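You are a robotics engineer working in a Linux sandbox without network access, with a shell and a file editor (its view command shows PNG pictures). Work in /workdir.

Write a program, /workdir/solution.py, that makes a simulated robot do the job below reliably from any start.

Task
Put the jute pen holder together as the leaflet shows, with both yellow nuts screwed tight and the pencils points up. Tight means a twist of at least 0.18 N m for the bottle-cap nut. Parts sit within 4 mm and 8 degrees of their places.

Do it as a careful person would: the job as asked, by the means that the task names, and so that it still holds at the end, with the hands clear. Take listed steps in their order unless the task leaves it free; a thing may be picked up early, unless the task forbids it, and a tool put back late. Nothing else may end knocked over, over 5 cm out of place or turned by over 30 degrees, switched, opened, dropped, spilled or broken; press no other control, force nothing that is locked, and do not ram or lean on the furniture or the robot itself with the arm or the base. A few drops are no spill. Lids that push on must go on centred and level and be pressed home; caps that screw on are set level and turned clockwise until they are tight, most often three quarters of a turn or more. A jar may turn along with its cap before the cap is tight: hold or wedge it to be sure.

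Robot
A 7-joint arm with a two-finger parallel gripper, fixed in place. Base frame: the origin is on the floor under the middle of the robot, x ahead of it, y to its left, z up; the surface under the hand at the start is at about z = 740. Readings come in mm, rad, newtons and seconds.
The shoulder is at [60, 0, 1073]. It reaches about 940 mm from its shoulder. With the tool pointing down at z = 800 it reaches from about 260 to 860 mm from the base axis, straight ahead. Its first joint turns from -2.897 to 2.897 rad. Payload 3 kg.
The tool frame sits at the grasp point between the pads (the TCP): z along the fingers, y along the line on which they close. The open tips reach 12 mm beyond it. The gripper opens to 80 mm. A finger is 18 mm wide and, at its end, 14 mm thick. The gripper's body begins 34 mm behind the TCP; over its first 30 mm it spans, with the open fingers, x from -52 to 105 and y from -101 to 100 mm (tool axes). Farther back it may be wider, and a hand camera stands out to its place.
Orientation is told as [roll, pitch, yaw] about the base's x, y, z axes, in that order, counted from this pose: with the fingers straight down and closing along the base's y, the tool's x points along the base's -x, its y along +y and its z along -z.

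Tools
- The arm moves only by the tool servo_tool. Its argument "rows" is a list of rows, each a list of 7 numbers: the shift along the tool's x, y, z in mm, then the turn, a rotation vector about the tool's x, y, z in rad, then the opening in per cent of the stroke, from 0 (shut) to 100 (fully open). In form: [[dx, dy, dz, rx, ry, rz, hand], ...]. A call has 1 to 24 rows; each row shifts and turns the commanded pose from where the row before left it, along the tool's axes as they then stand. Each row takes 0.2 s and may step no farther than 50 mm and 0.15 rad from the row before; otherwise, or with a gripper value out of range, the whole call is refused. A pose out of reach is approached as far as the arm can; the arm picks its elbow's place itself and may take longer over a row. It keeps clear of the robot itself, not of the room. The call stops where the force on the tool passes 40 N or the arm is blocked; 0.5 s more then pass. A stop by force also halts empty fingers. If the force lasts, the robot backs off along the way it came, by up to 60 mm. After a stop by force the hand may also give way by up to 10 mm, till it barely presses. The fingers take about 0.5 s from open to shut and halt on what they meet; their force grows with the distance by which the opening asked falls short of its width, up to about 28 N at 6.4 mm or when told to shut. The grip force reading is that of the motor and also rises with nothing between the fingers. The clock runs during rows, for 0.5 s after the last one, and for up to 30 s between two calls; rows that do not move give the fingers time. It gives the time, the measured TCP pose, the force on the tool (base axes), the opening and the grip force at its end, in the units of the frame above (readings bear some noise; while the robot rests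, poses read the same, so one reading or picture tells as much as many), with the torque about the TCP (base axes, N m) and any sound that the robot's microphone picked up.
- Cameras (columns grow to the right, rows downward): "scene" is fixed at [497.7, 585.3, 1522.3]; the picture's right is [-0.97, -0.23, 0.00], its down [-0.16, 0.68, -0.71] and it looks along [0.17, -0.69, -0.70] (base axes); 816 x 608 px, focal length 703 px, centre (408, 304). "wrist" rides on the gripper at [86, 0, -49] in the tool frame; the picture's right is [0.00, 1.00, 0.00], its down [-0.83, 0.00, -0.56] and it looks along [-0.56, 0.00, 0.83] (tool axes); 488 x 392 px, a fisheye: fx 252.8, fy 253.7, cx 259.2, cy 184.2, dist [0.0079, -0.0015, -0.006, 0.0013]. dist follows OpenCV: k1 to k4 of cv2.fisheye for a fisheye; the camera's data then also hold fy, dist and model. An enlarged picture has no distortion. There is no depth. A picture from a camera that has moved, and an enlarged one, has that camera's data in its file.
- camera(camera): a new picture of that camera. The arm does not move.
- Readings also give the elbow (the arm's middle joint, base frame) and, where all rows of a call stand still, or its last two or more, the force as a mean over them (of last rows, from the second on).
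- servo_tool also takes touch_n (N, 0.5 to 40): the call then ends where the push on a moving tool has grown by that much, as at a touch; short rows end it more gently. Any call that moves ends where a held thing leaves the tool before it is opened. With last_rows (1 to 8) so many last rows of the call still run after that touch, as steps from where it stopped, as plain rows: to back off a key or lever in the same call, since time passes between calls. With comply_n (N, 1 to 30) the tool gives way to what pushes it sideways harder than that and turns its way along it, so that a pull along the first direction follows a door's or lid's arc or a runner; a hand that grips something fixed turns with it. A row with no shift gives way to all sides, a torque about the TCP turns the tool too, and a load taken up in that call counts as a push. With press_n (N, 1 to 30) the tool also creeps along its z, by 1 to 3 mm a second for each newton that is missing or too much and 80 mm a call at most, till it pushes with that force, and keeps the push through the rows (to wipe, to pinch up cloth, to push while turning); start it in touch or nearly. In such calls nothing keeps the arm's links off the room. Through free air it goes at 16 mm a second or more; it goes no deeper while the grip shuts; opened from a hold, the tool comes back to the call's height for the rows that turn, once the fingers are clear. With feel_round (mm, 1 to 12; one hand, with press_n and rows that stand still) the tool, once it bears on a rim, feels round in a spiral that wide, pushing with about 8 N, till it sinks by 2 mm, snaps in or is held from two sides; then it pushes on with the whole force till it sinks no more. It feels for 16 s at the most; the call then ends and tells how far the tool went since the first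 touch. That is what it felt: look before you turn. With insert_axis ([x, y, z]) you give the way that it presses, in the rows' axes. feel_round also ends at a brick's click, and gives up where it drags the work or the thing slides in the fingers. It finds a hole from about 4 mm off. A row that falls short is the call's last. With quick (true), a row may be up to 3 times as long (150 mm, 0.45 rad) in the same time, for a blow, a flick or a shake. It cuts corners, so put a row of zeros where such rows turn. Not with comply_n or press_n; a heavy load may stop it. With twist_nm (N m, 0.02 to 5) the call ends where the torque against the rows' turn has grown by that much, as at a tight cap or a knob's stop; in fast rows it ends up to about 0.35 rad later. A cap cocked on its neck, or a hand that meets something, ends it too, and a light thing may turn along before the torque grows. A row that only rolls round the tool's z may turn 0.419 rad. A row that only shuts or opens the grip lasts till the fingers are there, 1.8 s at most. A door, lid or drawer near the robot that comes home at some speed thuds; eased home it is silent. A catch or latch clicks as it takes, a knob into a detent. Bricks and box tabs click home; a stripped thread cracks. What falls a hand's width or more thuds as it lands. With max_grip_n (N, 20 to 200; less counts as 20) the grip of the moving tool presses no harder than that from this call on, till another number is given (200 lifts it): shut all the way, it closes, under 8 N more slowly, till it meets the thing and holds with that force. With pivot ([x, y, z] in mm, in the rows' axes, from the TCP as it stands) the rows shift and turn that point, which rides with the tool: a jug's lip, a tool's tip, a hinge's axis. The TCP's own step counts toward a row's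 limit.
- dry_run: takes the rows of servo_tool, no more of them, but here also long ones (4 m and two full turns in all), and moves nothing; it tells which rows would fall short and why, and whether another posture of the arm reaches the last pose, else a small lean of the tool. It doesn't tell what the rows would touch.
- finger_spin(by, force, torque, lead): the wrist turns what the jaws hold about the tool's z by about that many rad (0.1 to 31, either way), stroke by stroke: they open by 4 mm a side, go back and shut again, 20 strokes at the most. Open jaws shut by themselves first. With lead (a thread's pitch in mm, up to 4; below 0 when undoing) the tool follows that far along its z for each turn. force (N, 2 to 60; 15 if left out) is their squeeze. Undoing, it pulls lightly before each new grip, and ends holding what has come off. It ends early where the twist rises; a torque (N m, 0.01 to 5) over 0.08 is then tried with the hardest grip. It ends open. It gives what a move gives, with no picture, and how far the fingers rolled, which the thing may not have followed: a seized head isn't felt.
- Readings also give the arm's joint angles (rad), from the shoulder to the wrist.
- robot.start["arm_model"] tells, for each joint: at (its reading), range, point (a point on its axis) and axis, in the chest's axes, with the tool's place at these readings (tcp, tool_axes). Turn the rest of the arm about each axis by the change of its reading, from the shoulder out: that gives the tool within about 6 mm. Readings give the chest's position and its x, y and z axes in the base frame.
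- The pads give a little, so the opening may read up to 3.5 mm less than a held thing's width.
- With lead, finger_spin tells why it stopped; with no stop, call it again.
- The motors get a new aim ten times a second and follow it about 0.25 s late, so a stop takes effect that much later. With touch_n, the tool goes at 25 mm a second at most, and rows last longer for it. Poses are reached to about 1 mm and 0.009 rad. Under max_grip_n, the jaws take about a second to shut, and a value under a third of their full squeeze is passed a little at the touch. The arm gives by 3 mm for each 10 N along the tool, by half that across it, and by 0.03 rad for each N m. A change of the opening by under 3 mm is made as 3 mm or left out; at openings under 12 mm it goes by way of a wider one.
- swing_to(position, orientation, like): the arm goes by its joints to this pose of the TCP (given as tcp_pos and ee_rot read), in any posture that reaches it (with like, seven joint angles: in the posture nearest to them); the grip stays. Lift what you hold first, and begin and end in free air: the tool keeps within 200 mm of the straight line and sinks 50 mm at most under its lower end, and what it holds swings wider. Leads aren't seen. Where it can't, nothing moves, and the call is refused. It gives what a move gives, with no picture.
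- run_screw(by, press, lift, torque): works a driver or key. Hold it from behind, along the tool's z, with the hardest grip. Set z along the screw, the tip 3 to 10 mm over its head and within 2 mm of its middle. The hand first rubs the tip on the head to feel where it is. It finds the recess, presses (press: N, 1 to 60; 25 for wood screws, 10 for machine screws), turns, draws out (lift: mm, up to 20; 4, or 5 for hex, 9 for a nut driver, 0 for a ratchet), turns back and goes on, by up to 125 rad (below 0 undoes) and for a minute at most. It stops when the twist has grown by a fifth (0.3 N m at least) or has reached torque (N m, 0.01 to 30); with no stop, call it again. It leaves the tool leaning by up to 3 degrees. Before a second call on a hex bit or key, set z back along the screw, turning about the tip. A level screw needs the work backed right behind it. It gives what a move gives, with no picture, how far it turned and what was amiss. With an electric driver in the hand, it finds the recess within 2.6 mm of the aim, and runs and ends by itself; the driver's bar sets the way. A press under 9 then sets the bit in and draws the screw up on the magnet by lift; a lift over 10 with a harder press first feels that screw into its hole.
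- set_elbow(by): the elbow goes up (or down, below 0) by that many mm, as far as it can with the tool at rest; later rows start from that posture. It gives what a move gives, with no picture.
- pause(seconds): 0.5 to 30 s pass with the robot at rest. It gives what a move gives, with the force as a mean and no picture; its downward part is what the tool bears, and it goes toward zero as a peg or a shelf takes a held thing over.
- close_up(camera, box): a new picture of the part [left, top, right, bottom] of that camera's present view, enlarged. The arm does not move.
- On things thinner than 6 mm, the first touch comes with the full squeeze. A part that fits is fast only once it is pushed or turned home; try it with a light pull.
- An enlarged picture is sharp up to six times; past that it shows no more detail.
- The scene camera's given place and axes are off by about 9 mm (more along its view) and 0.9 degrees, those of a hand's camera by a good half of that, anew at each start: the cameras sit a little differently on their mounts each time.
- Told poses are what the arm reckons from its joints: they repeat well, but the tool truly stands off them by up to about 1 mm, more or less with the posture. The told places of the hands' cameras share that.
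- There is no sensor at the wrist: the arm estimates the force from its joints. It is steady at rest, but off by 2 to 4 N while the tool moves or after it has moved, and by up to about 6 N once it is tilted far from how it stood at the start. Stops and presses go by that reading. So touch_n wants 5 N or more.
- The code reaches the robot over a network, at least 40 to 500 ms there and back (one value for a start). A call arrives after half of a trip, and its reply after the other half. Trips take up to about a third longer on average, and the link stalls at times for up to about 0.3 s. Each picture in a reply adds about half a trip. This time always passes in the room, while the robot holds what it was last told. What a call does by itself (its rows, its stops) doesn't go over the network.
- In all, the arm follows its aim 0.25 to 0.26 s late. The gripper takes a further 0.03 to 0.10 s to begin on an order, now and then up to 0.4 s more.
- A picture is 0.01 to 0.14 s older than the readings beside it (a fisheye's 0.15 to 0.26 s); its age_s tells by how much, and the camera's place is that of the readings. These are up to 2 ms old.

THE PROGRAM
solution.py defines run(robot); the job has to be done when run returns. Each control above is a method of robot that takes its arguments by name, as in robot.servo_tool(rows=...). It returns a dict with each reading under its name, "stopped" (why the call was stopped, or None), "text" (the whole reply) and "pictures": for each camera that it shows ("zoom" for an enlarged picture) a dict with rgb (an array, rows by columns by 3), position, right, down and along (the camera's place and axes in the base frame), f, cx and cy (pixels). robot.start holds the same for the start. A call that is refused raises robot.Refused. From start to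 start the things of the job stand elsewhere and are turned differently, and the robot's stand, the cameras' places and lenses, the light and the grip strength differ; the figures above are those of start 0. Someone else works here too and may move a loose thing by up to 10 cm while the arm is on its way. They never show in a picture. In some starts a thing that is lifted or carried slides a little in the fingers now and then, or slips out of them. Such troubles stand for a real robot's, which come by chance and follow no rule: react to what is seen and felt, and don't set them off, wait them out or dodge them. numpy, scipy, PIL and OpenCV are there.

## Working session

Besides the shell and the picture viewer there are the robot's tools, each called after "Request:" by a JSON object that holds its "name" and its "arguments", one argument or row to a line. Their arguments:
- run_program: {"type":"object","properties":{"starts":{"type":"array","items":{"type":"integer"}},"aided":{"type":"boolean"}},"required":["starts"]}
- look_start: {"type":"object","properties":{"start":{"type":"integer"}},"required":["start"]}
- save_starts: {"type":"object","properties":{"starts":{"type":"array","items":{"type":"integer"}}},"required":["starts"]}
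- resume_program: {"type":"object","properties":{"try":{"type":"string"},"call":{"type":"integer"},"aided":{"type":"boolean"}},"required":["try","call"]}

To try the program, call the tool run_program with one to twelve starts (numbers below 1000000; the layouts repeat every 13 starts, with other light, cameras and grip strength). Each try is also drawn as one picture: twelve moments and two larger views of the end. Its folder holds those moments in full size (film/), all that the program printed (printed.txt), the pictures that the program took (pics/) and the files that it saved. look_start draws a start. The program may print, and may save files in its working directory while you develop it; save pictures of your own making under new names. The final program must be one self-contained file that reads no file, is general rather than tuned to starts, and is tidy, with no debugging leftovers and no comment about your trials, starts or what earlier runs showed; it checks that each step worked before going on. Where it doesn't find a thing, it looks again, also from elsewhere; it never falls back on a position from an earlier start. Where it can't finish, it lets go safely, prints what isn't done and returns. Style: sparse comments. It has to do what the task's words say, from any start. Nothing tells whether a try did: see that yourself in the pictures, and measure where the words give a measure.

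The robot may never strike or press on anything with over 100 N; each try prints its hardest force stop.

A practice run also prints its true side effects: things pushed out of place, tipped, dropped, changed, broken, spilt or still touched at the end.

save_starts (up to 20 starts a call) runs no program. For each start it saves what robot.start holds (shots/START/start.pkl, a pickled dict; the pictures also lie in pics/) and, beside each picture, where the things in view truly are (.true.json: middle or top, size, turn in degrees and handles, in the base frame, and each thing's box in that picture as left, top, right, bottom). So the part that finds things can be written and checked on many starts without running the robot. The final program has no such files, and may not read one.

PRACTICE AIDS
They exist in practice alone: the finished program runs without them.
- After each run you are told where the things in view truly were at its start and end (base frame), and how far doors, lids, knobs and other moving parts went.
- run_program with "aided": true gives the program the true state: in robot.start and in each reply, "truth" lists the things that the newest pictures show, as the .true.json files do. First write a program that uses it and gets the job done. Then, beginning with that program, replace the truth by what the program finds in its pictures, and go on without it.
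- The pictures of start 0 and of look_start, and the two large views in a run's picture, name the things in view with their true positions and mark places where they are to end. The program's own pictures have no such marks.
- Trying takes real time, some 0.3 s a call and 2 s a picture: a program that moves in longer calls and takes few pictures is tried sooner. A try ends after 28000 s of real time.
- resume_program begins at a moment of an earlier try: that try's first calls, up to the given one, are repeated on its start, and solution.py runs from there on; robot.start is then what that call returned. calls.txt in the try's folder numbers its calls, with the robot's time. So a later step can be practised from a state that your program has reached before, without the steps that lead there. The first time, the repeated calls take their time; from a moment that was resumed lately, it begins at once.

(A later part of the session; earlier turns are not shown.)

```bash
cd /workdir; cat src/z_dev.py; cat build.sh replay.py mock.py an.py im2.py sub.py
```

```text
# ================================================================ DEV HOOKS
import pickle as _pk, base64 as _b64, traceback as _tb, time as _time, zlib as _zl, os as _os
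np.set_printoptions(precision=2, suppress=True, linewidth=200)
_LOG = []; _S = dict(calls=0, clock=0.0, job=None, n=0)
def _log(*a):
    _LOG.append(f"[{_S['calls']:4d} {_S['clock']:6.1f}] " + " ".join(str(x) for x in a))
    with open("log.txt", "a") as f: f.write(_LOG[-1] + "\n")
class _Robot:
    def __init__(s, r): s._r = r; s.start = r.start; s.Refused = r.Refused
    def __getattr__(s, name):
        if name.startswith("__"): raise AttributeError(name)
        def call(**k):
            _S["calls"] += 1
            try: rep = getattr(s._r, name)(**k)
            except s._r.Refused as e:
                _log("REFUSED", name, str(e)[:200]); raise
            _S["clock"] = rep.get("clock", _S["clock"]); _S["last"] = rep
            if rep.get("stopped") and "as was asked" not in rep["stopped"]: _log("  stopped:", rep["stopped"][:150], "F", rep.get("force"), "T", rep.get("torque"))
            for line in rep.get("text", "").split("\n"):
                if "sound" in line.lower() or "heard" in line.lower(): _log("  SOUND", line[:150])
            return rep
        return call
def _draw(view, thing, others, tag):
    im = np.ascontiguousarray(np.clip(view.rgb, 0, 255).astype(np.uint8)[..., ::-1]) if not hasattr(view, "_im") else view._im
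    o = Outline(view, view.camera, thing, [view.hand, *others], 1.5)
    if len(o.uv):
        o.scan(1.0, 14); o.match(np.zeros(len(o.uv)), 0.4)
        for uv, w, of, s in zip(o.uv, o.weight, o.offset, o.scale):
            ok = w > 0.12 and abs(of / s) < np.hypot(.4, .8 / s)
            cv2.circle(im, (int(round(uv[0] * 16)), int(round(uv[1] * 16))), 18, (255, 80, 0) if ok else (255, 0, 255), -1, cv2.LINE_AA, 4)
    view._im = im; view._k = getattr(view, "_k", 0) + 1
    cv2.putText(im, tag, (4, 14 * view._k), 0, .45, (0, 0, 0), 3); cv2.putText(im, tag, (4, 14 * view._k), 0, .45, (255, 255, 255), 1)
    cv2.imwrite(f"f{view._call:04d}.jpg", im)
_match = match
def match(thing, views, frame, sigma, others, *a, **k):
    t = _time.process_time(); seen, share = _match(thing, views, frame, sigma, others, *a, **k)
    if len(views) == 1:
        d = frame.inv() * seen.pose * thing.pose.inv() * frame
        _log(f"    fit {thing.kind:14s} sh {share:.2f} d", d.p, "deg", np.degrees(rotvec(d.R)).round(1), f"{_time.process_time() - t:.1f}s")
        for t in _S.get("last", {}).get("truth") or []:
            c = seen.pose(np.array(_MID[thing.kind])) if thing.kind in _MID else None
            if c is not None and np.linalg.norm(c - t["centre"]) < 14 and thing.kind.split()[-1] in t["name"]: _log("        truth err", c - t["centre"], "tilt", t["tilt"], "mine", round(np.degrees(seen.pose.lean), 1))
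        _draw(views[0], seen, others, f"{views[0]._call} {thing.kind} {share:.2f}")
        _FITS.append((views[0]._call, thing.kind, (thing.pose.p, thing.pose.R), (frame.p, frame.R), sigma, [(o.kind, o.pose.p, o.pose.R) for o in others], a, k))
    return seen, share
_MID = {k: (0, 0, h / 2) for k, h in {"base": 66, "tall can": 117, "short can": 70, "reel": 34, "yoke": 5, "nut": 15, "red bangle": 12, "green bangle": 12, "orange divider": 56, "blue divider": 56, "red pencil": 135, "yellow pencil": 135, "blue pencil": 135}.items()}
_FITS = []; _VIEWS = {}
_wrist = Eyes.wrist
def _w(self, picture):
    v = _wrist(self, picture); v._call = _S["calls"]
    _VIEWS[v._call] = dict(jpg=cv2.imencode(".jpg", np.asarray(picture["rgb"])[..., :3], [cv2.IMWRITE_JPEG_QUALITY, 97, cv2.IMWRITE_JPEG_SAMPLING_FACTOR, cv2.IMWRITE_JPEG_SAMPLING_FACTOR_444])[1].tobytes(), pic={k: x for k, x in picture.items() if k != "rgb"}, tool=(v.tool.p, v.tool.R), width=v.width, corr=self.correction.copy(), gains=self.gains.copy())
    return v
Eyes.wrist = _w
def _hook(cls, name, after=None, before=None):
    f = getattr(cls, name)
    def g(self, *a, **k):
        if before: before(self, *a, **k)
        r = f(self, *a, **k)
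        if after: after(self, r, *a, **k)
        return r
    setattr(cls, name, g)
def _hd(job, p): return round(np.degrees(wrap(np.arctan2(-p.R[0, 1], p.R[1, 1]) - job.world.base.pose.yaw)))
def _save(job, tag):
    rob = job.arm.robot; rd = job.arm.reading
    job.arm.robot = job.eyes.robot = None; job.arm.reading = {k: v for k, v in rd.items() if k not in ("pictures", "truth")}
    st = dict(arm={k: v for k, v in job.arm.__dict__.items()}, eyes={k: v for k, v in job.eyes.__dict__.items() if k not in ("arm", "lens")},
              world=job.world.__dict__, held=(job.mover.held, 0), scout={k: v for k, v in job.scout.__dict__.items() if k not in ("arm", "eyes", "mover", "world")}, left=len(job.left), own={k: v for k, v in job.__dict__.items() if k not in ("arm", "eyes", "world", "mover", "scout", "left")},
              lens={k: v for k, v in job.eyes.lens.__dict__.items() if k != "rgb"})
    _pk.dump(_plain(st), open(f"state{_S['calls']:04d}.pkl", "wb"))
    job.arm.robot = job.eyes.robot = rob; job.arm.reading = rd
    _log("STATE", tag)
def _plain(o):
    if isinstance(o, Thing): return ("@T", o.kind, _plain(o.pose), None if o.kind in SHAPES else _plain(o.solids))
    if isinstance(o, Step): return None
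    if isinstance(o, (Pose, Solid, Kinematics, Grasp)): return ("@O", type(o).__name__, _plain({k: v for k, v in o.__dict__.items() if k != "cloud"}))
    if isinstance(o, dict): return {k: _plain(v) for k, v in o.items()}
    if isinstance(o, (list, tuple)): return type(o)(_plain(v) for v in o)
    return o
def _rich(o):
    if isinstance(o, tuple) and o and isinstance(o[0], str) and o[0] == "@T": return Thing(o[1], SHAPES[o[1]] if o[3] is None else _rich(o[3]), _rich(o[2]))
    if isinstance(o, tuple) and o and isinstance(o[0], str) and o[0] == "@O":
        x = object.__new__(globals()[o[1]]); x.__dict__.update(_rich(o[2])); return x
    if isinstance(o, dict): return {k: _rich(v) for k, v in o.items()}
    if isinstance(o, (list, tuple)): return type(o)(_rich(v) for v in o)
    return o
def _restore(robot, blob):
    st = _rich(_pk.loads(blob)); job = object.__new__(Job)
    job.arm = object.__new__(Arm); job.arm.__dict__.update(st["arm"]); job.arm.robot = robot
    job.eyes = object.__new__(Eyes); job.eyes.__dict__.update(st["eyes"]); job.eyes.robot = robot; job.eyes.arm = job.arm
    job.eyes.lens = object.__new__(View); job.eyes.lens.__dict__.update(st["lens"]); job.eyes.lens.rgb = np.zeros((392, 488, 3))
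    job.world = World(740); job.world.__dict__.update(st["world"])
    job.mover = Mover(job.arm, job.eyes, job.world); job.mover.held, _ = st["held"]
    job.scout = Scout(job.arm, job.eyes, job.mover, job.world); job.scout.__dict__.update(st["scout"])
    job.left = leaflet()[18 - st["left"]:]; job.__dict__.update(st["own"])
    return job
def _stock(self, r, *a, **k):
    F = self.frame.inv()
    _log("stock table", round(self.world.table, 2), "clutter", len(self.world.clutter), "wall", self.world.walls[0].solids[0].pose.p[0], "corr", self.eyes.correction * [1, 1, 1, 1e3, 1e3, 1e3])
    _log("   ", "; ".join(f"{t.kind} {middle(t)[:2].round(1)}" for t in [self.world.base] + self.world.loose))
_hook(Scout, "take_stock", _stock)
_hook(Job, "do", before=lambda self, step: (_log("=== STEP", step, step.seat.p), self.surveyed and _save(self, step.kind)))
_hook(Scout, "survey", lambda self, r: (setattr(_S["job"], "surveyed", True), _save(_S["job"], "surveyed")))
def _chosen(self, r, things, step):
    th, g, p, direct = r
    _log(f"  plan{'' if direct else ' STOPOVER'} c{g.cost:.1f}+{p.cost:.1f} w{g.width} at", g.pose((0, 0, 3)).round(), f"tilt {np.degrees(np.arcsin(-g.pose.R[2, 0])):.0f} pick hd {_hd(self, p.pose)} roll {np.degrees(p.pose.R[2, 1]):.0f} op {p.opening} rm {p.room:.1f} slack {self.arm.kin.slack(p.pose):.0f}")
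_hook(Job, "choose", _chosen)
_hook(Job, "place", before=lambda self, step, p: _log(f"  put seat {step.seat.p} c{p.cost:.1f} hd {_hd(self, p.pose)} op {p.opening} rm {p.room:.1f} lift {p.lift}"))
_hook(Job, "stroke", lambda self, r, *a: _log(f"  twist {r:.2f}"))
_hook(Job, "hover", before=lambda self, th, p, _: p.stroke and _log(f"  strokes c{p.cost:.1f} hd {_hd(self, p.pose)} tilt {np.degrees(np.arcsin(-p.pose.R[2, 0])):.0f} op {p.opening} rm {p.room:.1f} stroke {np.degrees(p.stroke):.0f}"))
_hook(Job, "take", lambda self, r, *a: _log("  taken width", self.arm.width))
_hook(Job, "blockers", lambda self, r, *a: _log("  blockers", [t.kind for t in r]))
_hook(Job, "sideways", lambda self, r, *a: r.any() and _log("  sideways", r))
_hook(Job, "sight", lambda self, r, step, gate, **k: _log(f"  sight {gate} foot {self.foot():.1f} offset", r))
_hook(Job, "pass_gate", lambda self, r, *a: _log(f"  passed foot {self.foot():.1f}"))
_hook(Job, "lower", lambda self, r, *a: _log(f"  lowered foot {self.foot():.1f}", "F", self.arm.reading["force"]))
_hook(Job, "trace", lambda self, r, *a: _log("  traced", r))
_hook(Job, "tighten", lambda self, r, step: _log("  tight after", round(np.degrees(step.turned))))
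_hook(Scout, "search", before=lambda self, *a: _log("  SEARCH", *a))
_hook(Scout, "candidates", lambda self, r, chart, kind, *a: _S["job"].surveyed and _log("    candidates", kind, [(round(float(m), 2), middle(t).round().astype(int).tolist()) for m, t in r[:5]], "TRUTH", [(t["centre"], t["yaw"], t["tilt"]) for t in _S["last"].get("truth") or [] if all(w in t["name"] for w in kind.split())]))
def _moved(self, r, *poses, **k):
    e = self.pose.p - poses[-1].p
    if "touch_n" in k or "twist_nm" in k or np.linalg.norm(e) > 2.2: _log("      move", "ok" if r else "STOP", "err", e, "mrad", (rotvec(self.pose.R @ poses[-1].R.T) * 1e3).round(), "F", self.reading["force"], "touch" if "touch_n" in k else f"T {self.reading['torque']}" if "twist_nm" in k else "")
_hook(Arm, "move", _moved)
def _gripped(self, r, *a):
    job = _S["job"]
    _log("      grip", a, "->", self.width, self.reading["grasp_force"], "F", self.reading["force"], *(("T", self.reading["torque"], "off", self.pose.p - self.aim.p) if job.left and job.left[0].screw else ()))
    if job.left and job.left[0].screw and a[0] > 30 and "truth" in self.robot.start:
        rep = self.robot.camera(camera="wrist")
        _log("        nuts", [(t["centre"], t["yaw"], t["tilt"]) for t in rep["truth"] if "nut" in t["name"] or "base" in t["name"]])
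_hook(Arm, "grip", _gripped)
_si = Setback.__init__
def _sb(self, *a):
    _si(self, *a); _log("!!! SETBACK", *a)
    n = len(_S["job"].left); _S[n] = _S.get(n, 0) + 1
    if _S[n] > 6 or _S["clock"] > 2000: raise KeyboardInterrupt("dev abort")
_hook(Job, "recover", before=lambda self: isinstance(_sys.exc_info()[1], Setback) or _log("!!! SETBACK (error)", _tb.format_exc()[-900:]))
import sys as _sys
Setback.__init__ = _sb
_RESUME = None
def _experiment(job): job.assemble(); job.stand_back()
def run(robot):
    robot = _Robot(robot)
    try:
        if _RESUME:
            _S["calls"] = _RESUME[0]; job = _restore(robot, _zl.decompress(_b64.b64decode(_RESUME[1])))
        else: job = Job(robot)
        _S["job"] = job; _experiment(job)
    except BaseException:
        _log(_tb.format_exc()[-1200:]); print(_tb.format_exc()[-400:])
    _pk.dump((_VIEWS, _FITS), open("fits.pkl", "wb"))
    print("calls", _S["calls"], "clock", _S["clock"], "left", len(job.left), "setbacks", len([l for l in _LOG if "SETBACK" in l]))
#!/bin/bash
# build.sh [state.pkl|-] [experiment.py]
cd /workdir; cat src/[a-x]_*.py src/z_dev.py > solution.py
if [ -n "$1" ] && [ "$1" != "-" ]; then python - "$1" >> solution.py <<'P'
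import sys,base64,zlib,re
print('_RESUME=(%d,%r)'%(int(re.findall(r'state(\d+)',sys.argv[1])[0]),base64.b64encode(zlib.compress(open(sys.argv[1],'rb').read())).decode()))
P
fi
[ -n "$2" ] && cat "$2" >> solution.py
python -c "import ast;ast.parse(open('/workdir/solution.py').read())" && echo built
exec(open('/workdir/dev.py').read())
import time,re
_z=open('/workdir/src/z_dev.py').read()
exec(_z[_z.index('def _rich'):_z.index('def _stock')]); import pickle as _pk
def rundir(tag): return sorted(glob.glob('/workdir/runs/'+(tag[:-1] if tag[-1]=='/' else tag+'*')))[-1]
def load_run(tag):
    V,F=pickle.load(open(rundir(tag)+'/fits.pkl','rb')); return V,F
def view_of(d,corr=None,gains=None):
    pic=dict(d['pic']); pic['rgb']=cv2.imdecode(np.frombuffer(d['jpg'],np.uint8),1)
    v=View(pic); v.rgb*=d['gains'] if gains is None else gains; v.tool=Pose(*d['tool']); v.width=d['width']; v.hand=Thing('hand',HAND+fingers(v.width),v.tool)
    v.camera=v.told.nudged(d['corr'] if corr is None else corr)
    if v.dist is not None: v.clear=v.uncovered([v.hand])
    return v
def job_of(tag,call=None):
    fs=sorted(glob.glob(rundir(tag)+'/state*.pkl'))
    f=fs[0] if call is None else [f for f in fs if int(f[-8:-4])<=call][-1]
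    return _restore(None,open(f,'rb').read())
def wides(tag):
    V,F=load_run(tag); job=job_of(tag)
    return job,[view_of(V[k],job.eyes.correction,job.eyes.gains) for k in sorted(V) if 0<k<40 and V[k]['pic'].get('model')=='fisheye']
exec(open('/workdir/replay.py').read())
class Mock:
    class Refused(Exception): pass
    def __init__(s,job):
        s.job=job; s.pose=job.arm.pose; s.q=job.arm.joints; s.w=job.arm.width; s.obj=None; s.tz=0; s.n=0
        job.arm.robot=job.eyes.robot=s
    def rd(s):
        q=s.job.arm.kin.solve(s.pose,s.q); s.q=s.q if q is None else q; s.n+=1
        g=s.obj is not None and s.w<s.obj
        return {'tcp_pos':s.pose.p.tolist(),'ee_rot':Rotation.from_matrix(s.pose.R@DOWN).as_euler('xyz').tolist(),'joint angles':list(s.q),'grip_width':s.obj if g else s.w,'grasp_force':28*g,'stopped':None,'force':[0,0,0],'torque':[0,0,s.tz*g],'text':''}
    def servo_tool(s,rows,**k):
        assert 1<=len(rows)<=24
        for r in rows:
            assert np.linalg.norm(r[:3])<=50 and np.linalg.norm(r[3:6])<=0.15 and 0<=r[6]<=100
            s.pose=s.pose.nudged(np.array(r)); s.w=r[6]*.8
        return s.rd()
    def swing_to(s,position,orientation,like):
        s.pose=reading_pose(dict(tcp_pos=position,ee_rot=orientation)); s.q=np.array(like); return s.rd()
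import sys,re
import numpy as np
num=lambda s:np.array([float(x) for x in re.findall(r'-?\d+\.?\d*',s)])
for r in sys.argv[1:]:
    print('#####',r); out=''; last=None; best={}
    def flush():
        global out,best
        for (c,k),(sh,e) in best.items(): out+=f' {k[:1] if k!=kind else ""}{int(sh*100)}'+(f'(e{e:.1f})' if e>1.6 else '')
        best={}
    for l in open(f'runs/{r}/log.txt'):
        if not l.startswith('['): continue
        c=int(l[1:5]); b=l[14:].strip()
        if b.startswith('fit '):
            k=b[4:].split(' sh ')[0].strip(); sh=float(b.split(' sh ')[1][:4])
            if best and c!=list(best)[0][0]: flush()
            last=(c,k) if sh>best.get((c,k),(-1,))[0]+(0.1 if (c,k) in best else 0) else None
            if last: best[last]=(sh,0)
            continue
        if b.startswith('truth err'):
            if last: e=np.linalg.norm(num(b.split('tilt')[0])); best[last]=(best[last][0],min(e,best[last][1] or 99))
            continue
        flush()
        if '=== STEP' in b: print(out); kind=b.split(' the ')[1].split(' [')[0]; out=f'{c:4d} {"TIGHTEN" if "tighten" in b else kind:14s}'
        elif b.startswith('plan'): out+=' '+re.sub(r' w\d+ at.*tilt (\S+) pick.*rm (\S+) slack',r' t\1 rm\2 sl',b[5:])+':'
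        elif b.startswith('put'): out+=' |put '+re.sub(r'.*\] (c\S+) .* rm (\S+) lift ',r'\1 rm\2 l',b)+':'
        elif b.startswith('move STOP') and 'touch' in b: out+=f' STOP{num(b)[2]:.0f}'
        elif b.startswith('passed'): out+=' >'
        elif b.startswith('lowered'): out+=' low'+b.split()[2]
        elif b.startswith('traced'): out+=' '+b.split()[1]
        elif b.startswith('STATE surveyed'): out=out[:19]
        elif b.startswith('twist'): out+=' '+b[6:]
        elif any(k in b for k in ('SETBACK','SEARCH','SOUND','stopped:','tight after','sideways','blockers')): out+=' <'+b[:70]+'>'
    flush(); print(out)
import sys,glob,cv2
sys.path.insert(0,'/workdir')
from mont import mont
n=int(sys.argv[1]); k=float(sys.argv[2]); fs=[]
for a in sys.argv[3:]:
    if 'start' in a: d='/workdir/runs/'+a; continue
    al=sorted(glob.glob(d+'/f[0-9]*.jpg'))
    if a[0]=='p': fs+=glob.glob(d+f'/pics/{int(a[1:]):03d}_*.png')
    elif '-' in a:
        lo,hi=map(int,a.split('-')); fs+=[f for f in al if lo<=int(f[-8:-4])<=hi]
    else: fs.append([f for f in al if int(f[-8:-4])<=int(a)][-1])
mont([cv2.resize(cv2.imread(f),(488,488)) for f in fs],'/workdir/v/a.png',n,k)
def sub(p,a,b,n=1):
    p='/workdir/src/'+p; s=open(p).read(); assert s.count(a)>=1,(p,a); assert n!=1 or s.count(a)==1,('many',p,a); open(p,'w').write(s.replace(a,b))
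```

```bash
cd /workdir; python an.py 019_start39 019_start50 019_start51 019_start43 | cut -c1-420
```

```text
##### 019_start39

   0 short can      c0.3+2.2 t18 rm8.2 sl 10: 12 <SEARCH short can [900.54 119.4  774.68]> 82(e1.9) 98 False
  68 short can      <blockers []> <!!! SETBACK the short can cannot be gripped where it is>
  68 short can      <blockers []> <!!! SETBACK the short can cannot be gripped where it is>
  68 short can      <blockers []> <!!! SETBACK the short can cannot be gripped where it is>
  68 short can      <blockers []> <!!! SETBACK the short can cannot be gripped where it is>
  68 short can      <blockers []> <!!! SETBACK the short can cannot be gripped where it is>
  68 short can      <blockers []> <!!! SETBACK the short can cannot be gripped where it is>
  68 short can      <blockers []> <!!! SETBACK the short can cannot be gripped where it is>
##### 019_start50

   0 short can      c0.0+0.1 t-0 rm18.7 sl 148: 93 |put c0.0 rm24.2 l0: 95 b84 94 b83 90 > low17.9 93 True
  82 tall can       c0.0+0.0 t-0 rm25.0 sl 251: 94 |put c0.0 rm25.0 l0: 89 b77 85 b76 85 > low18.1 90 True
 108 reel           c0.1+0.0 t-10 rm9.8 sl 181: 3 <SEARCH reel [484.32 396.76 757.02]> 71 89 False
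 121 reel           c0.1+0.0 t-10 rm15.6 sl 130: 85 |put c2.1 rm8.5 l0: 85 b65 89 b92 84 > low17.9 95 True
 145 reel           c0.1+0.1 t10 rm14.6 sl 99: 87 |put c2.1 rm8.5 l0: 82 b83 84 b61 81 > low18.1 89 True
 172 yoke           c5.2+0.5 t8 rm3.7 sl 138: 81 |put c0.3 rm13.0 l0: 69(e2.4) b68 73 t78 71 > 69 s77 69 > 67 b82 61 > low52.8 71(e1.7) True
 209 nut            c0.1+0.0 t-10 rm25.0 sl 504: 100 <!!! SETBACK the grip missed>
 219 nut            c0.1+0.0 t-10 rm25.0 sl 502: <!!! SETBACK the way was blocked>
 221 nut            c0.1+0.0 t10 rm25.0 sl 542: <!!! SETBACK no free way was found>
 221 nut            c0.1+0.0 t10 rm25.0 sl 542: <!!! SETBACK no free way was found>
 221 nut            c0.1+0.0 t10 rm25.0 sl 542: <!!! SETBACK no free way was found>
 221 nut            c0.1+0.0 t10 rm25.0 sl 542: <!!! SETBACK no free way was found>
 221 nut            c0.1+0.0 t10 rm25.0 sl 542: <!!! SETBACK no free way was found>
##### 019_start51

   0 short can      c0.0+0.0 t-0 rm9.1 sl 77: 94 |put c0.0 rm24.2 l0: 97 b84 96 b78 93 > STOP1 low18.2 91 True
  82 tall can       c0.0+0.0 t-0 rm25.0 sl 136: 95 |put c0.0 rm23.8 l0: 85 b87 89 b84 88 > low18.6 91 True
 105 reel           c0.1+0.0 t-10 rm25.0 sl 251: 87 |put c2.1 rm8.5 l0: 82 b73 82 b93 80 > low18.4 94 True
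 131 reel           c0.1+0.0 t10 rm25.0 sl 231: 89 |put c2.1 rm9.8 l0: 84 b88 85 b73 82 > STOP1 low18.3 93 True
 158 yoke           c2.6+0.3 t-0 rm5.5 sl 122: 84 |put c0.9 rm5.9 l0: <stopped: the held thing left the tool; the commanded pose is now the m> <!!! SETBACK the yoke slipped out>
 172 yoke           0 3 0 <SEARCH yoke [567.03 331.3  915.64]> 32(e3.3) 36(e12.7) 12 <!!! SETBACK the yoke is not to be found>
 211 yoke           1 3 0 <SEARCH yoke [567.03 331.3  915.64]> 32(e5.4) 33 10 15 10 5 7 38 9 4 <!!! SETBACK the yoke is not to be found>
 276 yoke           0 3 0 <SEARCH yoke [567.03 331.3  915.64]> 34(e4.9) 42(e1.8) 12 14 10 15 2 11(e10.7) 10 5 4 <!!! SETBACK the yoke is not to be found>
 347 yoke           1 3 0 <SEARCH yoke [567.03 331.3  915.64]> 34(e4.4) 31(e2.4) 12 13 11 16 6 9 6 3 4 9 12 11 <!!! SETBACK the yoke is not to be found>
 428 yoke           1 3 0 <SEARCH yoke [567.03 331.3  915.64]> 34(e5.0) 33(e14.0) 10 9 9 11 7 9(e13.4) 7 5 3 3 12 12 <!!! SETBACK the yoke is not to be found>
 505 yoke           1 0 0 <SEARCH yoke [567.03 331.3  915.64]> 34(e4.9) 26 12 9 13 9 14(e11.4) 4 4 3 9 8 8 <!!! SETBACK the yoke is not to be found>
##### 019_start43

   0 short can      c0.0+0.0 t-0 rm11.7 sl 191: 96 |put c0.0 rm24.6 l0: 90 b80 90 b83 90 > low18.9 94(e2.1) True
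  77 tall can       c0.0+0.0 t-0 rm25.0 sl 130: 97(e2.0) |put c0.0 rm23.3 l0: 93 b81 93 b84 91 > low18.4 96(e1.7) True
 100 reel           c0.3+0.0 t18 rm25.0 sl 348: 91 |put c2.3 rm9.8 l0: 74 b76 71 b72 76 > low18.8 90 True
 126 reel           c0.3+0.1 t18 rm12.7 sl 59: 92 |put c2.1 rm9.9 l0: 77 b78 82 b67(e1.9) 83 > low18.2 93 True
 153 yoke           c4.6+6.7 t-0 rm1.0 sl 9: 84 |put c0.3 rm11.4 l0: 77 b78(e1.7) 82(e1.9) t87 77 > 74 s97 76 > 75 b62 50 > low51.9 69 True
 190 nut            c0.0+0.0 t-0 rm18.7 sl 218: 99 |put c0.1 rm3.2 l0: 92 b82(e1.7) 86 b67(e1.9) 86 > low60.3 94 True
 216 TIGHTEN        71 0.07 0.02 0.15 0.09 -0.21 0.00 0.00 0.03 0.64 0.38 97 <tight after 1400>
 276 nut            c0.3+0.1 t18 rm20.8 sl 92: 94 |put c0.3 rm7.2 l0: 78 b78(e1.7) 72 b52 37(e1.6) > low61.0 79 True
 302 TIGHTEN        95 0.00 -0.01 -0.09 0.06 -0.01 0.03 0.06 0.02 0.04 0.00 0.07 -0.01 0.02 -0.09 0.23 -0.05 -0.05 0.16 0.00 -0.04 0.57 93 <tight after 1260>
 418 red bangle     c0.1+0.0 t-10 rm18.8 sl 303: 96 |put c6.3 rm3.8 l36: 87 b68 84 t99(e1.9) 85 > low92.8 46 True
 445 green bangle   c0.1+0.1 t-10 rm25.0 sl 284: 95 |put c0.3 rm3.9 l0: 81 b88 61 s77 56(e2.3) > low55.5 19 49 True
 477 green bangle   c0.1+0.6 t-10 rm7.4 sl 138: 84 <!!! SETBACK the green bangle slipped out>
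 487 green bangle   <SEARCH green bangle [589.92 412.23 765.57]> 92(e2.2) 83 False
 496 green bangle   c0.1+0.7 t-10 rm7.3 sl 137: 83 |put c4.8 rm3.8 l24: 90(e2.0) b88 85 t96 69 > low93.0 69 True
 522 red bangle     c0.3+0.0 t18 rm25.0 sl 191: 94 |put c0.1 rm6.6 l0: 52 b97 65 s94 67 > low69.3 77 True
 549 orange divider STOPOVER c1.0+0.7 t32 rm10.8 sl 28: 91 |put c0.2 rm25.0 l0: 88 low0.4
 569 orange divider c0.5+0.2 t-0 rm25.0 sl 169: 89 |put c0.5 rm3.3 l0: 89(e2.8) b78 90(e2.4) s95 94(e1.9) > low48.4 86(e5.2) 80 True
 600 blue divider   c2.2+3.3 t47 rm20.0 sl 6: 94 |put c2.3 rm4.3 l0: 85 b87 87 o96 89 > 89 o36 97 > low48.2 98 True
 632 red pencil     c1.4+10.1 t70 rm3.4 sl 25: 96 STOP3 |put c0.1 rm11.1 l0: 76(e3.1) b87(e3.6) 89(e2.3) b75(e3.9) STOP6 86(e2.5) b74(e3.9) 87(e2.6) > STOP4 low22.6 94(e2.5) True
 663 yellow pencil  <blockers []> <!!! SETBACK the yellow pencil cannot be gripped where it is>
 663 yellow pencil  <blockers []> <!!! SETBACK the yellow pencil cannot be gripped where it is>
 663 yellow pencil  <blockers []> <!!! SETBACK the yellow pencil cannot be gripped where it is>
 663 yellow pencil  <blockers []> <!!! SETBACK the yellow pencil cannot be gripped where it is>
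 663 yellow pencil  <blockers []> <!!! SETBACK the yellow pencil cannot be gripped where it is>
 663 yellow pencil  <blockers []> <!!! SETBACK the yellow pencil cannot be gripped where it is>
 663 yellow pencil  <blockers []> <!!! SETBACK the yellow pencil cannot be gripped where it is>
```

```bash
cd /workdir; python an.py 019_start42 019_start46 019_start44 019_start45 | cut -c1-420
```

```text
##### 019_start42

   0 short can      c0.0+0.1 t-0 rm19.4 sl 92: 96(e2.4) |put c0.0 rm21.9 l0: 98(e2.2) b89(e2.4) 98(e2.4) b89(e2.3) 94(e2.6) > STOP1 low18.1 97(e2.3) True
  82 tall can       c0.0+0.0 t-0 rm25.0 sl 205: 97(e3.0) |put c0.0 rm25.0 l0: 97(e2.0) b89 96(e2.3) b94(e1.8) 95 > low18.0 93(e2.7) True
 108 reel           c0.1+0.0 t-10 rm25.0 sl 365: 85(e2.2)
 112 reel           c0.1+0.0 t-10 rm24.6 sl 366: 87(e2.2) |put c2.1 rm8.5 l0: 85 b80(e1.7) 87 b97 84 > low17.4 96 True
 136 reel           c0.1+0.0 t10 rm25.0 sl 298: 90(e2.4)
 141 reel           c0.1+0.0 t10 rm25.0 sl 297: 89(e2.2) |put c2.0 rm9.0 l0: 86(e2.6) b85(e3.1) 86(e2.4) b74(e2.8) 85(e2.6) > low18.3 93(e1.6) True
 165 yoke           c2.6+0.3 t-0 rm5.5 sl 132: 82(e3.3)
 170 yoke           c2.6+0.3 t-0 rm11.1 sl 135: 82(e3.5) |put c0.8 rm6.0 l0: 68(e4.5) b76(e2.7) 73(e3.7) t90(e2.8) 75(e2.8) 74(e3.5) t87(e3.3) 75(e3.1) > 78(e3.0) s95(e1.9) 77(e3.2) > 76(e3.2) b85(e2.4) 63(e2.9) > low52.8 72(e2.9) True
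 210 nut            c0.0+0.0 t-0 rm25.0 sl 429: 99
 215 nut            c0.0+0.0 t-0 rm25.0 sl 430: 100 |put c0.0 rm5.5 l0: 96 b92(e3.2) 99 b61(e2.8) 94 > STOP1 low59.8 98 True
 238 TIGHTEN        93 0.07 -0.01 -0.04 0.09 -0.08 0.09 -0.02 -0.13 -0.01 0.03 0.14 0.07 0.14 0.06 -0.03 0.17 <!!! SETBACK the nut does not come tight>
 324 TIGHTEN        92 0.04 0.21 0.16 0.17 <!!! SETBACK the nut does not come tight>
 350 TIGHTEN        91 0.04 0.15 0.23 97 <tight after 2040>
 373 nut            c0.6+0.2 t25 rm16.3 sl 44: 0 <SEARCH nut [467.25 713.6  748.73]> 88(e2.4) 99(e1.7) False
 385 nut            c0.1+0.4 t-10 rm25.0 sl 51: 100 |put c0.0 rm8.1 l0: 95 b93(e2.0) 91(e1.8) b95(e2.5) 87 > low59.6 97 True
 410 TIGHTEN        96 0.06 -0.02 -0.14 -0.02 0.00 0.01 0.03 0.04 0.03 0.18 0.23 99 <tight after 1320>
 476 red bangle     c0.1+0.0 t-10 rm25.0 sl 304: 89(e2.3) |put c5.9 rm3.8 l36: 76(e2.5) b90(e1.9) 74(e2.1) t94(e2.5) 69(e1.9) > low92.7 41 True
 503 green bangle   c0.1+0.0 t-10 rm25.0 sl 448: 92(e2.8) |put c0.4 rm4.1 l0: 81(e2.1) b95(e1.8) 68(e2.4) s96(e2.0) 55(e2.1) > low57.4 49(e2.0) True
 530 green bangle   c0.1+0.0 t-10 rm25.0 sl 330: 89(e2.2)
 535 green bangle   c0.1+0.0 t-10 rm25.0 sl 332: 87(e2.2) |put c4.6 rm3.6 l24: 75(e1.8) b90(e2.0) 75(e2.6) t93(e2.5) 67(e2.5) > low93.8 41(e1.9) True
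 559 red bangle     c0.3+0.1 t18 rm9.6 sl 109: 87(e3.3)
 564 red bangle     c0.3+0.1 t18 rm8.5 sl 114: 89(e3.4) |put c0.1 rm6.4 l0: 55(e2.3) b93(e3.2) 56(e3.1) s91(e2.7) 54(e3.0) > low69.3 72(e2.4) True
 591 orange divider c0.6+0.8 t10 rm6.7 sl 29: 95(e2.8)
 596 orange divider c0.6+0.6 t10 rm12.1 sl 37: 97(e2.9) |put c0.3 rm3.1 l0: 80(e3.2) b74(e2.5) 94(e3.7) s96(e3.0) 93(e3.0) > low47.4 98 True
 620 blue divider   c0.9+1.0 t-30 rm25.0 sl 34: 93(e2.0) |put c0.8 rm5.0 l2: 86(e2.3) b66(e3.3) 90(e2.3) o89(e2.4) 88(e2.6) > 68(e2.8) o76(e2.3) 54(e2.1) > low49.2 42(e2.5) True
 654 red pencil     c0.2+10.3 t62 rm2.5 sl 212: 89(e2.7) |put c1.8 rm20.9 l0: 80(e2.8) b62(e3.0) 72(e1.8) b49(e2.6) 76(e2.0) > STOP1 low19.6 91(e3.1) True
 680 yellow pencil  c1.2+3.1 t46 rm0.5 sl 158: 79(e3.9) |put c0.1 rm12.9 l0: 83(e3.1) b80(e2.8) 83(e3.4) b77(e2.5) 84(e3.2) > low20.9 86(e4.1) True
 708 blue pencil    c0.2+9.6 t62 rm2.7 sl 249: 97(e2.8) |put c0.1 rm9.3 l0: 96(e2.9) b78(e3.5) 82(e3.5) b70(e3.5) 85(e3.5) > STOP1 low20.0 93(e3.8) True
##### 019_start46

   0 short can      c0.0+0.0 t-0 rm25.0 sl 74: 99 <stopped: stopped in row 1: the held thing left the tool; the commanded> <!!! SETBACK the way was blocked>
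  70 short can      |put c0.0 rm18.8 l0: 51(e9.6) b86 98 b85 95 > low18.3 98 True
  85 tall can       c0.6+0.5 t25 rm25.0 sl 32: 98 <stopped: stopped in row 2: the held thing left the tool; the commanded> |put c0.0 rm25.0 l0: 91 b88 89 b90 93 > low17.8 95 True
 111 reel           c0.1+0.0 t-10 rm25.0 sl 189: 88 |put c2.1 rm8.5 l0: 87 b78 80 b94 78 > low17.4 94 True
 138 reel           STOPOVER c10.1+10.3 t-46 rm2.5 sl 7: 99 |put c0.4 rm23.9 l0: 92 low-0.2
 159 reel           c0.1+0.0 t10 rm25.0 sl 159: 86 |put c2.0 rm9.5 l0: 87 b89 88 b69 87 > low18.0 97 True
 186 yoke           c2.6+1.1 t-0 rm1.9 sl 133: 82 |put c0.5 rm6.6 l0: 80 b56 79 t83 79 > 77 s94 73 > 75 b83 65 > STOP2 low52.7 67 True
 223 nut            c0.0+0.0 t-0 rm25.0 sl 403: 100 |put c0.0 rm7.2 l0: 91 b94 93 b64 STOP-1 85 > low60.4 94 True
 246 TIGHTEN        93 -0.02 -0.08 -0.04 -0.02 0.08 0.03 0.03 0.50 0.26 94 <tight after 1260>
 299 nut            c0.1+0.1 t-10 rm8.5 sl 259: 100 |put c0.1 rm7.1 l0: 96 b83 97 b95 87 > STOP1 low59.6 94 True
 324 TIGHTEN        93 0.02 0.02 0.01 -0.04 0.01 -0.02 0.09 0.01 0.01 0.18 0.24 95 <tight after 1320>
 389 red bangle     c0.1+0.0 t-10 rm10.4 sl 300: 92 |put c5.8 rm4.0 l36: 80 b73 70 t99 64 > low93.0 31 True
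 416 green bangle   c0.1+0.1 t-10 rm25.0 sl 488: 93 |put c0.4 rm4.3 l0: 73 b96 63 s95 45 > low57.3 40(e6.7) 59 True
 449 green bangle   c0.1+0.0 t-10 rm11.0 sl 90: 95 |put c4.3 rm4.1 l24: 89 b72 78 t99 64 > low92.9 39 True
 475 red bangle     c0.3+3.1 t18 rm5.6 sl 188: 90 |put c0.0 rm6.2 l0: 71 b89 53 s94 65 > low69.5 77 True
 502 orange divider c0.6+0.6 t10 rm13.4 sl 34: 94 |put c0.2 rm3.4 l0: 89 b76 93 s94 94 > low48.3 98 True
 529 blue divider   c1.4+0.9 t-38 rm25.0 sl 40: 99 |put c0.6 rm4.3 l0: 92 b67 84 o92 75 > 63 o89 56(e1.7) > STOP3 low50.1 40 True
 564 red pencil     c0.2+10.4 t62 rm2.4 sl 213: 97 |put c1.8 rm17.2 l0: 67 b82 63 b84 68 > STOP2 low21.3 93(e2.1) True
 590 yellow pencil  c0.2+3.7 t62 rm2.5 sl 179: 97 |put c1.8 rm7.0 l0: 76 b74 77 b75 69 > STOP3 low21.9 89 True
 617 blue pencil    c0.2+9.8 t62 rm2.5 sl 249: 95 |put c0.1 rm6.5 l0: 77 b74 87(e1.7) b73 88 > STOP2 low20.9 96(e2.1) True
##### 019_start44

   0 short can      c0.0+0.0 t-0 rm25.0 sl 200: 96 <stopped: stopped in row 1: the held thing left the tool; the commanded> <!!! SETBACK the short can slipped out>
  70 short can      <SEARCH short can [656.18  85.91 776.66]> 65 97 False
  79 short can      c0.0+0.0 t-0 rm25.0 sl 200: 96 |put c0.0 rm24.9 l0: 96 b88 95 b82 95 > low18.6 94 True
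 102 tall can       c0.1+0.1 t10 rm25.0 sl 53: 99 <stopped: stopped in row 2: the held thing left the tool; the commanded> |put c0.0 rm21.5 l0: 97 b87 97 b90 96 > low18.3 98 True
 128 reel           c0.1+0.1 t-10 rm9.0 sl 206: 86 |put c2.1 rm8.5 l0: 78 b73 81 b94 84 > low17.8 98 True
 154 reel           STOPOVER c6.6+7.2 t40 rm9.3 sl 3: 88 |put c0.1 rm11.6 l0: 74 STOP2 low0.8
 174 reel           c0.1+0.0 t10 rm25.0 sl 159: 84 |put c2.2 rm9.1 l0: 82 b90 85 b72 82 > low17.9 91 True
 201 yoke           c2.6+0.7 t-0 rm5.5 sl 76: 86 |put c0.9 rm5.8 l0: 82 b69 73(e1.9) t86 81 > 82 s95 72 > 72 b67 50 > low52.9 75 True
 238 nut            c0.0+0.0 t-0 rm25.0 sl 308: 100 |put c0.1 rm6.5 l0: 90 b90 92 b50 91 > low60.4 95 True
 264 TIGHTEN        73 0.00 0.06 -0.06 0.00 0.01 0.02 -0.03 0.24 0.31 95 <tight after 1260>
 318 nut            c0.1+0.0 t-10 rm25.0 sl 117: 100 |put c0.1 rm8.4 l0: 94 b93 97 b100 90 > low59.5 94 True
 344 TIGHTEN        93 -0.07 0.02 0.02 -0.07 -0.09 0.02 -0.11 0.01 0.22 0.14 98 <tight after 1200>
 406 red bangle     c0.1+0.0 t-10 rm25.0 sl 396: 91 |put c6.0 rm3.8 l36: 83 b92 76 t97 74 > low92.3 36 True
 433 green bangle   c0.1+0.0 t-10 rm25.0 sl 353: 97 |put c0.3 rm4.1 l0: 80 b90 68 s97 52 > low57.3 34 True
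 460 green bangle   c0.1+0.1 t-10 rm16.0 sl 238: 90 |put c4.9 rm3.2 l24: 86 b93 76 t96 67 > low92.4 62 True
 487 red bangle     c0.6+1.8 t25 rm2.9 sl 88: 84 |put c0.1 rm6.2 l0: 48 b95 66 s94 63 > STOP2 low69.7 80 True
 514 orange divider c0.6+1.3 t10 rm13.4 sl 20: 98 |put c0.3 rm3.7 l0: 85 b69 76(e2.1) s94 66(e3.3) > low47.5 93 True
 541 blue divider   c0.9+1.3 t-30 rm25.0 sl 27: 97 |put c0.7 rm5.1 l2: 93 b67 84 o89 80 > 73 o62(e1.8) 53 > low50.9 48 True
 576 red pencil     c0.0+10.7 t54 rm2.0 sl 111: 94
 580 red pencil     c0.0+10.6 t54 rm2.1 sl 109: 94 |put c1.4 rm17.6 l0: 81 b80 84 b82 85 > STOP3 low22.0 77(e1.8) True
 607 yellow pencil  c0.4+9.5 t70 rm2.9 sl 86: 90
 612 yellow pencil  c1.2+9.8 t62 rm2.3 sl 88: 100(e1.7) |put c0.1 rm10.4 l0: 89 b72 79(e2.2) b78 STOP7 71(e2.2) b59 STOP7 74(e2.2) b62 STOP7 71(e2.0) b65 67(e2.6) > STOP2 low21.2 89 True
 655 blue pencil    c0.2+9.6 t62 rm2.7 sl 153: 94 |put c0.1 rm14.7 l0: 82 b80 81 b65 83 > STOP2 low21.4 79 True
##### 019_start45

   0 short can      c0.0+0.0 t-0 rm14.5 sl 89: 98 |put c0.0 rm24.3 l0: 87 b80 96 b82 93(e1.7) > low18.2 94(e2.0) True
  81 tall can       c0.0+0.0 t-0 rm25.0 sl 213: 97(e1.9) |put c0.0 rm24.7 l0: 87(e2.5) b76 93(e2.0) b82(e1.6) 93(e1.7) > low18.4 91(e2.4) True
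 104 reel           c0.3+0.1 t18 rm3.7 sl 53: 87 |put c2.4 rm9.6 l0: 69(e2.2) b69(e1.7) 71(e2.3) b63(e1.8) 73(e2.2) > low18.3 88(e2.0) True
 130 reel           c0.6+0.9 t25 rm10.4 sl 23: 89(e1.8) |put c2.0 rm9.1 l0: 64(e2.0) b69 72(e1.7) b67 67(e1.8) > low18.0 84 True
 157 yoke           c4.7+3.4 t8 rm1.8 sl 103: 80(e2.5) |put c0.3 rm13.5 l0: 56(e3.4) b52 59(e2.5) t67(e2.4) 55(e2.1) > 45(e2.4) s97 43(e1.6) > 43(e1.8) b46 51(e2.4) > low52.9 56(e2.9) True
 194 nut            c0.0+0.0 t-0 rm25.0 sl 412: 100 |put c0.0 rm6.1 l0: 94 b71(e1.8) 93 b46(e1.8) 86 > low60.3 92 True
 220 TIGHTEN        76 0.01 -0.02 -0.11 -0.12 0.01 0.21 0.00 0.47 0.09 0.36 90 <tight after 1400>
 278 nut            c0.1+0.1 t-10 rm8.4 sl 144: 90 |put c0.2 rm8.5 l0: 93(e1.8) b67(e1.7) 85 b96(e1.7) 78(e1.9) > low60.3 90 True
 304 TIGHTEN        86 0.05 0.03 0.03 -0.03 0.03 -0.03 -0.10 0.12 0.18 0.23 89 <tight after 1200>
 363 red bangle     c0.1+0.0 t-10 rm25.0 sl 248: 93 |put c6.3 rm2.9 l34: 92 b88(e1.9) 88(e1.9) t93(e2.0) 80(e2.3) > low91.5 41(e1.8) True
 390 green bangle   c0.1+0.0 t-10 rm25.0 sl 329: 91 |put c0.4 rm4.6 l0: <stopped: stopped in row 1: the held thing left the tool; the commanded> <SOUND heard: thud> <!!! SETBACK the green bangle slipped out>
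 404 green bangle   42(e1.7) True
 405 green bangle   c0.1+0.1 t-10 rm25.0 sl 291: 92 |put c4.5 rm3.9 l24: 90(e1.7) b88(e1.8) 87(e1.7) t93(e2.3) 87(e1.8) > low92.3 57(e1.7) True
 431 red bangle     c0.3+0.5 t18 rm9.9 sl 37: 93(e2.1) |put c0.1 rm6.8 l0: 61(e1.9) b86 59(e1.8) s88 63(e1.7) > low69.6 73 True
 458 orange divider c1.1+1.2 t25 rm12.4 sl 20: 90 |put c1.1 rm1.8 l0: 82 b56 92 s96 96 > low46.8 89 True
 485 blue divider   c5.3+2.6 t40 rm25.0 sl 9: 98 |put c2.3 rm6.2 l0: 87 b56 86 o63(e1.6) 86(e1.7) > 81 o56 87(e1.6) > low47.8 60 True
 518 red pencil     c0.2+10.5 t62 rm2.4 sl 206: 96(e2.1) |put c1.7 rm21.0 l0: 63(e1.9) b78 80(e2.3) b85 81 > STOP2 low21.0 89(e2.6) True
 544 yellow pencil  c0.2+3.8 t62 rm2.5 sl 174: 89(e1.9) |put c0.1 rm10.1 l0: 64(e1.8) b67 75(e2.1) b76 79(e1.7) > STOP2 low20.7 87(e3.3) True
 572 blue pencil    c0.4+9.7 t70 rm2.7 sl 239: 94(e1.8) |put c0.1 rm8.6 l0: 64 b64 71(e2.0) b66 56 > low19.9 87(e4.4) True
```

```bash
cd /workdir; awk '{c=substr($0,2,4)+0} c>=56 && c<=92' runs/019_start46/log.txt | grep -v "truth err" | cut -c1-220; echo; awk '{c=substr($0,2,4)+0} c>=56 && c<=110' runs/019_start44/log.txt | grep -v "truth err" | grep -v " fit " | cut -c1-220
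```

```text
[  57   94.1]     fit red pencil     sh 0.88 d [-0.29 -2.17 -0.08] deg [ 0.  -0.   0.2] 0.1s
[  57   94.1]     fit red pencil     sh 0.89 d [ 0.67 11.8  -0.06] deg [ 0.  -0.   0.2] 0.1s
[  57   94.1]     fit red pencil     sh 0.72 d [ 0.16  4.67 -0.16] deg [ 0.  -0.   0.1] 0.1s
[  57   94.1]     fit red pencil     sh 0.87 d [ -0.99 -13.04  -0.11] deg [-0.   0.   0.2] 0.1s
[  57   94.1]     fit red pencil     sh 0.98 d [-0.11 -0.18 -0.06] deg [ 0.  -0.   0.2] 0.1s
[  57   94.1]     fit red pencil     sh 0.64 d [-0.54 -5.43 -0.12] deg [ 0.  -0.   0.1] 0.1s
[  57   94.1]     fit yellow pencil  sh 0.74 d [-0.26 -1.41  0.24] deg [ 0.  -0.   0.4] 0.1s
[  57   94.1]     fit yellow pencil  sh 0.73 d [ 0.68 12.55  0.26] deg [ 0.  -0.   0.5] 0.1s
[  57   94.1]     fit yellow pencil  sh 0.52 d [-0.16  3.65  0.04] deg [ 0.  -0.   0.7] 0.1s
[  57   94.1]     fit yellow pencil  sh 0.83 d [ -1.02 -13.33   0.12] deg [ 0.  -0.   0.5] 0.1s
[  57   94.1]     fit yellow pencil  sh 0.82 d [-0.03  0.58  0.16] deg [ 0.  -0.   0.5] 0.1s
[  57   94.1]     fit yellow pencil  sh 0.42 d [-0.12 -0.55  0.01] deg [ 0.  -0.   0.2] 0.1s
[  57   94.1]     fit blue pencil    sh 0.88 d [-0.21 -2.08  0.05] deg [-0.  0.  0.] 0.1s
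[  57   94.1]     fit blue pencil    sh 0.88 d [ 0.69 11.89  0.04] deg [-0.  0.  0.] 0.1s
[  57   94.1]     fit blue pencil    sh 0.70 d [-0.27 -2.86  0.08] deg [-0.  0.  0.] 0.1s
[  57   94.1]     fit blue pencil    sh 0.89 d [ -0.94 -13.15   0.09] deg [-0.  0.  0.] 0.1s
[  57   94.1]     fit blue pencil    sh 0.97 d [-0.06 -0.06 -0.02] deg [ 0. -0.  0.] 0.1s
[  57   94.1]     fit blue pencil    sh 0.56 d [-0.11 -0.48  0.06] deg [-0.  0.  0.] 0.1s
[  61   99.5]     fit orange divider sh 0.71 d [-0.33 -1.23 -0.11] deg [0.  0.  0.2] 0.1s
[  61   99.5]     fit orange divider sh 0.34 d [-17.9    0.55  -0.04] deg [-0.  -0.   0.3] 0.1s
[  61   99.5]     fit orange divider sh 0.13 d [-3.97  7.41 -0.01] deg [-0.  -0.  -0.4] 0.1s
[  61   99.5]     fit orange divider sh 0.11 d [12.87  0.1   0.06] deg [-0.   0.   0.6] 0.1s
[  61   99.5]     fit orange divider sh 0.12 d [ -1.91 -12.89  -0.03] deg [ 0.  -0.  -3.6] 0.1s
[  61   99.5]     fit orange divider sh 0.16 d [ 9.75 -7.92  0.03] deg [0.  0.  0.1] 0.1s
[  61   99.5]     fit orange divider sh 0.13 d [-7.33 -1.86 -0.01] deg [0.  0.  0.6] 0.1s
[  61   99.5]     fit blue divider   sh 0.96 d [ 0.56 -0.79 -0.22] deg [ 0.  -0.   2.2] 0.1s
[  61   99.5] STATE surveyed
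[  61   99.5]   plan c0.0+0.0 w50 at [ 0.  0. 53.] tilt -0 pick hd 156 roll 0 op 64 rm 25.0 slack 74
[  65  104.5]     fit short can      sh 0.99 d [ 0.7  -1.08  0.51] deg [ 0. -0. -0.] 0.1s
[  67  109.0]       move ok err [ 0.17 -0.25 -0.37] mrad [-1.  0.  3.] F [0.5, -0.4, -0.4] touch
[  68  110.3]       grip (36,) -> 35.9 10.5 F [0.9, -0.1, -0.7]
[  69  110.7]   stopped: stopped in row 1: the held thing left the tool; the commanded pose is now the measured one F [0.9, 0.4, -1.3] T [-0.04, -0.02, -0.01]
[  69  110.7]       move STOP err [  0.7  -0.5 -19.3] mrad [-2.  1. -2.] F [0.9, 0.4, -1.3] 
[  69  110.7] !!! SETBACK the way was blocked
[  70  113.2]       move ok err [-0.4  -0.2  -0.29] mrad [3. 0. 0.] F [0.6, -0.9, -0.5] touch
[  70  113.2] === STEP fit the short can [33. 16. 18.]
[  70  113.2] STATE short can
[  70  113.2]   put seat [33. 16. 18.] c0.0 hd 140 op 58 rm 18.8 lift 0
[  75  118.7]     fit short can      sh 0.38 d [-0.01 -0.1  -2.83] deg [-0.2  0.  -0. ] 0.1s
[  75  118.7]     fit short can      sh 0.51 d [ -1.02  -0.09 -14.2 ] deg [-0.2  2.2  0.7] 0.2s
[  75  118.7]     fit base           sh 0.86 d [ 0.03 -0.78  0.32] deg [ 0.  -0.   0.1] 0.2s
[  77  120.9]     fit short can      sh 0.69 d [ 0.   -0.06 -7.46] deg [ 0.3 -0.   0.1] 0.1s
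[  77  120.9]     fit short can      sh 0.98 d [ 0.9  -0.06 -8.47] deg [ 0.2 -2.2 -0.1] 0.1s
[  77  120.9]     fit base           sh 0.85 d [ 0.2  -0.06  0.34] deg [ 0.1 -0.  -0.1] 0.3s
[  77  120.9]   sight (30, 'base') foot 36.4 offset [ 0.2  -0.06  0.  ]
[  79  124.8]       move ok err [ 0.05  0.03 -0.11] mrad [-1.  3.  2.] F [-0.8, 0.2, 0.1] touch
[  80  124.8]     fit short can      sh 0.95 d [-0.02  0.    0.  ] deg [ 0.1 -0.   0.1] 0.1s
[  80  124.8]   passed foot 22.9
[  81  126.8]       move ok err [ 0.   -0.1   1.29] mrad [-4.  3.  0.] F [-0.6, 0.0, 3.4] touch
[  81  126.8]   lowered foot 18.3 F [-0.6, 0.0, 3.4]
[  82  128.0]       grip (58,) -> 58.4 0.2 F [0.2, 0.3, 0.6]
[  85  130.4]     fit short can      sh 0.98 d [ 0.02 -0.04  0.88] deg [ 0.1  0.  -0. ] 0.1s
[  85  130.4]   traced True
[  85  130.4] === STEP fit the tall can [-33.  16.  18.]
[  85  130.4] STATE tall can
[  85  130.4]   plan c0.6+0.5 w50 at [  0.   0. 100.] tilt 25 pick hd 156 roll -0 op 64 rm 25.0 slack 32
[  90  135.7]     fit tall can       sh 0.98 d [ 0.98 -1.83 -0.01] deg [ 0. -0. -0.] 0.1s
[  92  140.4]       move ok err [-0.22  0.   -0.17] mrad [-2. -4. -2.] F [0.8, 2.0, 0.0] touch

[  61  101.8] STATE surveyed
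[  61  101.8]   plan c0.0+0.0 w50 at [ 0.  0. 53.] tilt -0 pick hd 145 roll 0 op 64 rm 25.0 slack 200
[  67  111.9]       move ok err [ 0.53 -0.34  0.39] mrad [-1.  3. -2.] F [-1.1, 0.2, 0.5] touch
[  68  113.1]       grip (36,) -> 36.4 8.8 F [-1.2, 0.7, 2.0]
[  69  113.6]   stopped: stopped in row 1: the held thing left the tool; the commanded pose is now the measured one F [-0.7, 0.0, -0.5] T [-0.06, -0.07, 0.03]
[  69  113.6]       move STOP err [  0.   -0.1 -20.1] mrad [0. 0. 0.] F [-0.7, 0.0, -0.5] 
[  69  113.6] !!! SETBACK the short can slipped out
[  70  114.8]       grip (58,) -> 57.7 0.1 F [-0.7, 0.3, -0.1]
[  70  114.8] STATE short can
[  70  114.8]   SEARCH short can [656.18  85.91 776.66]
[  75  120.1]     candidates short can [(1.58, [656, 86, 775]), (0.58, [465, -228, 764]), (0.58, [816, -68, 764]), (0.54, [502, 18, 764]), (0.53, [449, -253, 764])] TRUTH [([656.0, 86.0, 775.0], -58.0, 0)]
[  79  125.3]   traced False
[  79  125.3] STATE short can
[  79  125.3]   plan c0.0+0.0 w50 at [ 0.  0. 53.] tilt -0 pick hd 145 roll 0 op 64 rm 25.0 slack 200
[  83  131.6]       move ok err [0.49 0.45 0.22] mrad [4. 3. 1.] F [-0.7, -0.2, 0.8] touch
[  84  133.3]       grip (36,) -> 36.7 4.7 F [-0.2, 0.3, 3.6]
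[  86  136.1]   taken width 37.4
[  86  136.1]   put seat [33. 16. 18.] c0.0 hd 110 op 58 rm 24.9 lift 0
[  93  144.1]   sight (30, 'base') foot 44.9 offset [0.09 0.22 0.  ]
[  96  149.5]       move ok err [ 0.13 -0.25  0.08] mrad [ 5. -5.  1.] F [-1.6, 0.2, 1.8] touch
[  97  149.5]   passed foot 23.1
[  98  151.6]       move ok err [ 0.2  -0.3   1.58] mrad [ 1. -6.  0.] F [-2.2, 0.2, 5.9] touch
[  98  151.6]   lowered foot 18.6 F [-2.2, 0.2, 5.9]
[  99  153.2]       grip (58,) -> 58.4 0.1 F [-1.8, -0.5, 2.3]
[ 102  156.1]   traced True
[ 102  156.1] STATE tall can
[ 102  156.1]   plan c0.1+0.1 w50 at [  0.   0. 100.] tilt 10 pick hd 135 roll 0 op 64 rm 25.0 slack 53
[ 109  167.8]       move ok err [ 0.73  0.03 -0.76] mrad [-5. -1.  1.] F [-2.0, -0.9, 2.2] touch
[ 110  169.8]   stopped: stopped in row 2: the held thing left the tool; the commanded pose is now the measured one F [-0.8, -1.3, 1.3] T [0.19, -0.18, 0.0]
[ 110  169.8]       grip (36,) -> 37.7 4.0 F [-0.8, -1.3, 1.3]
```

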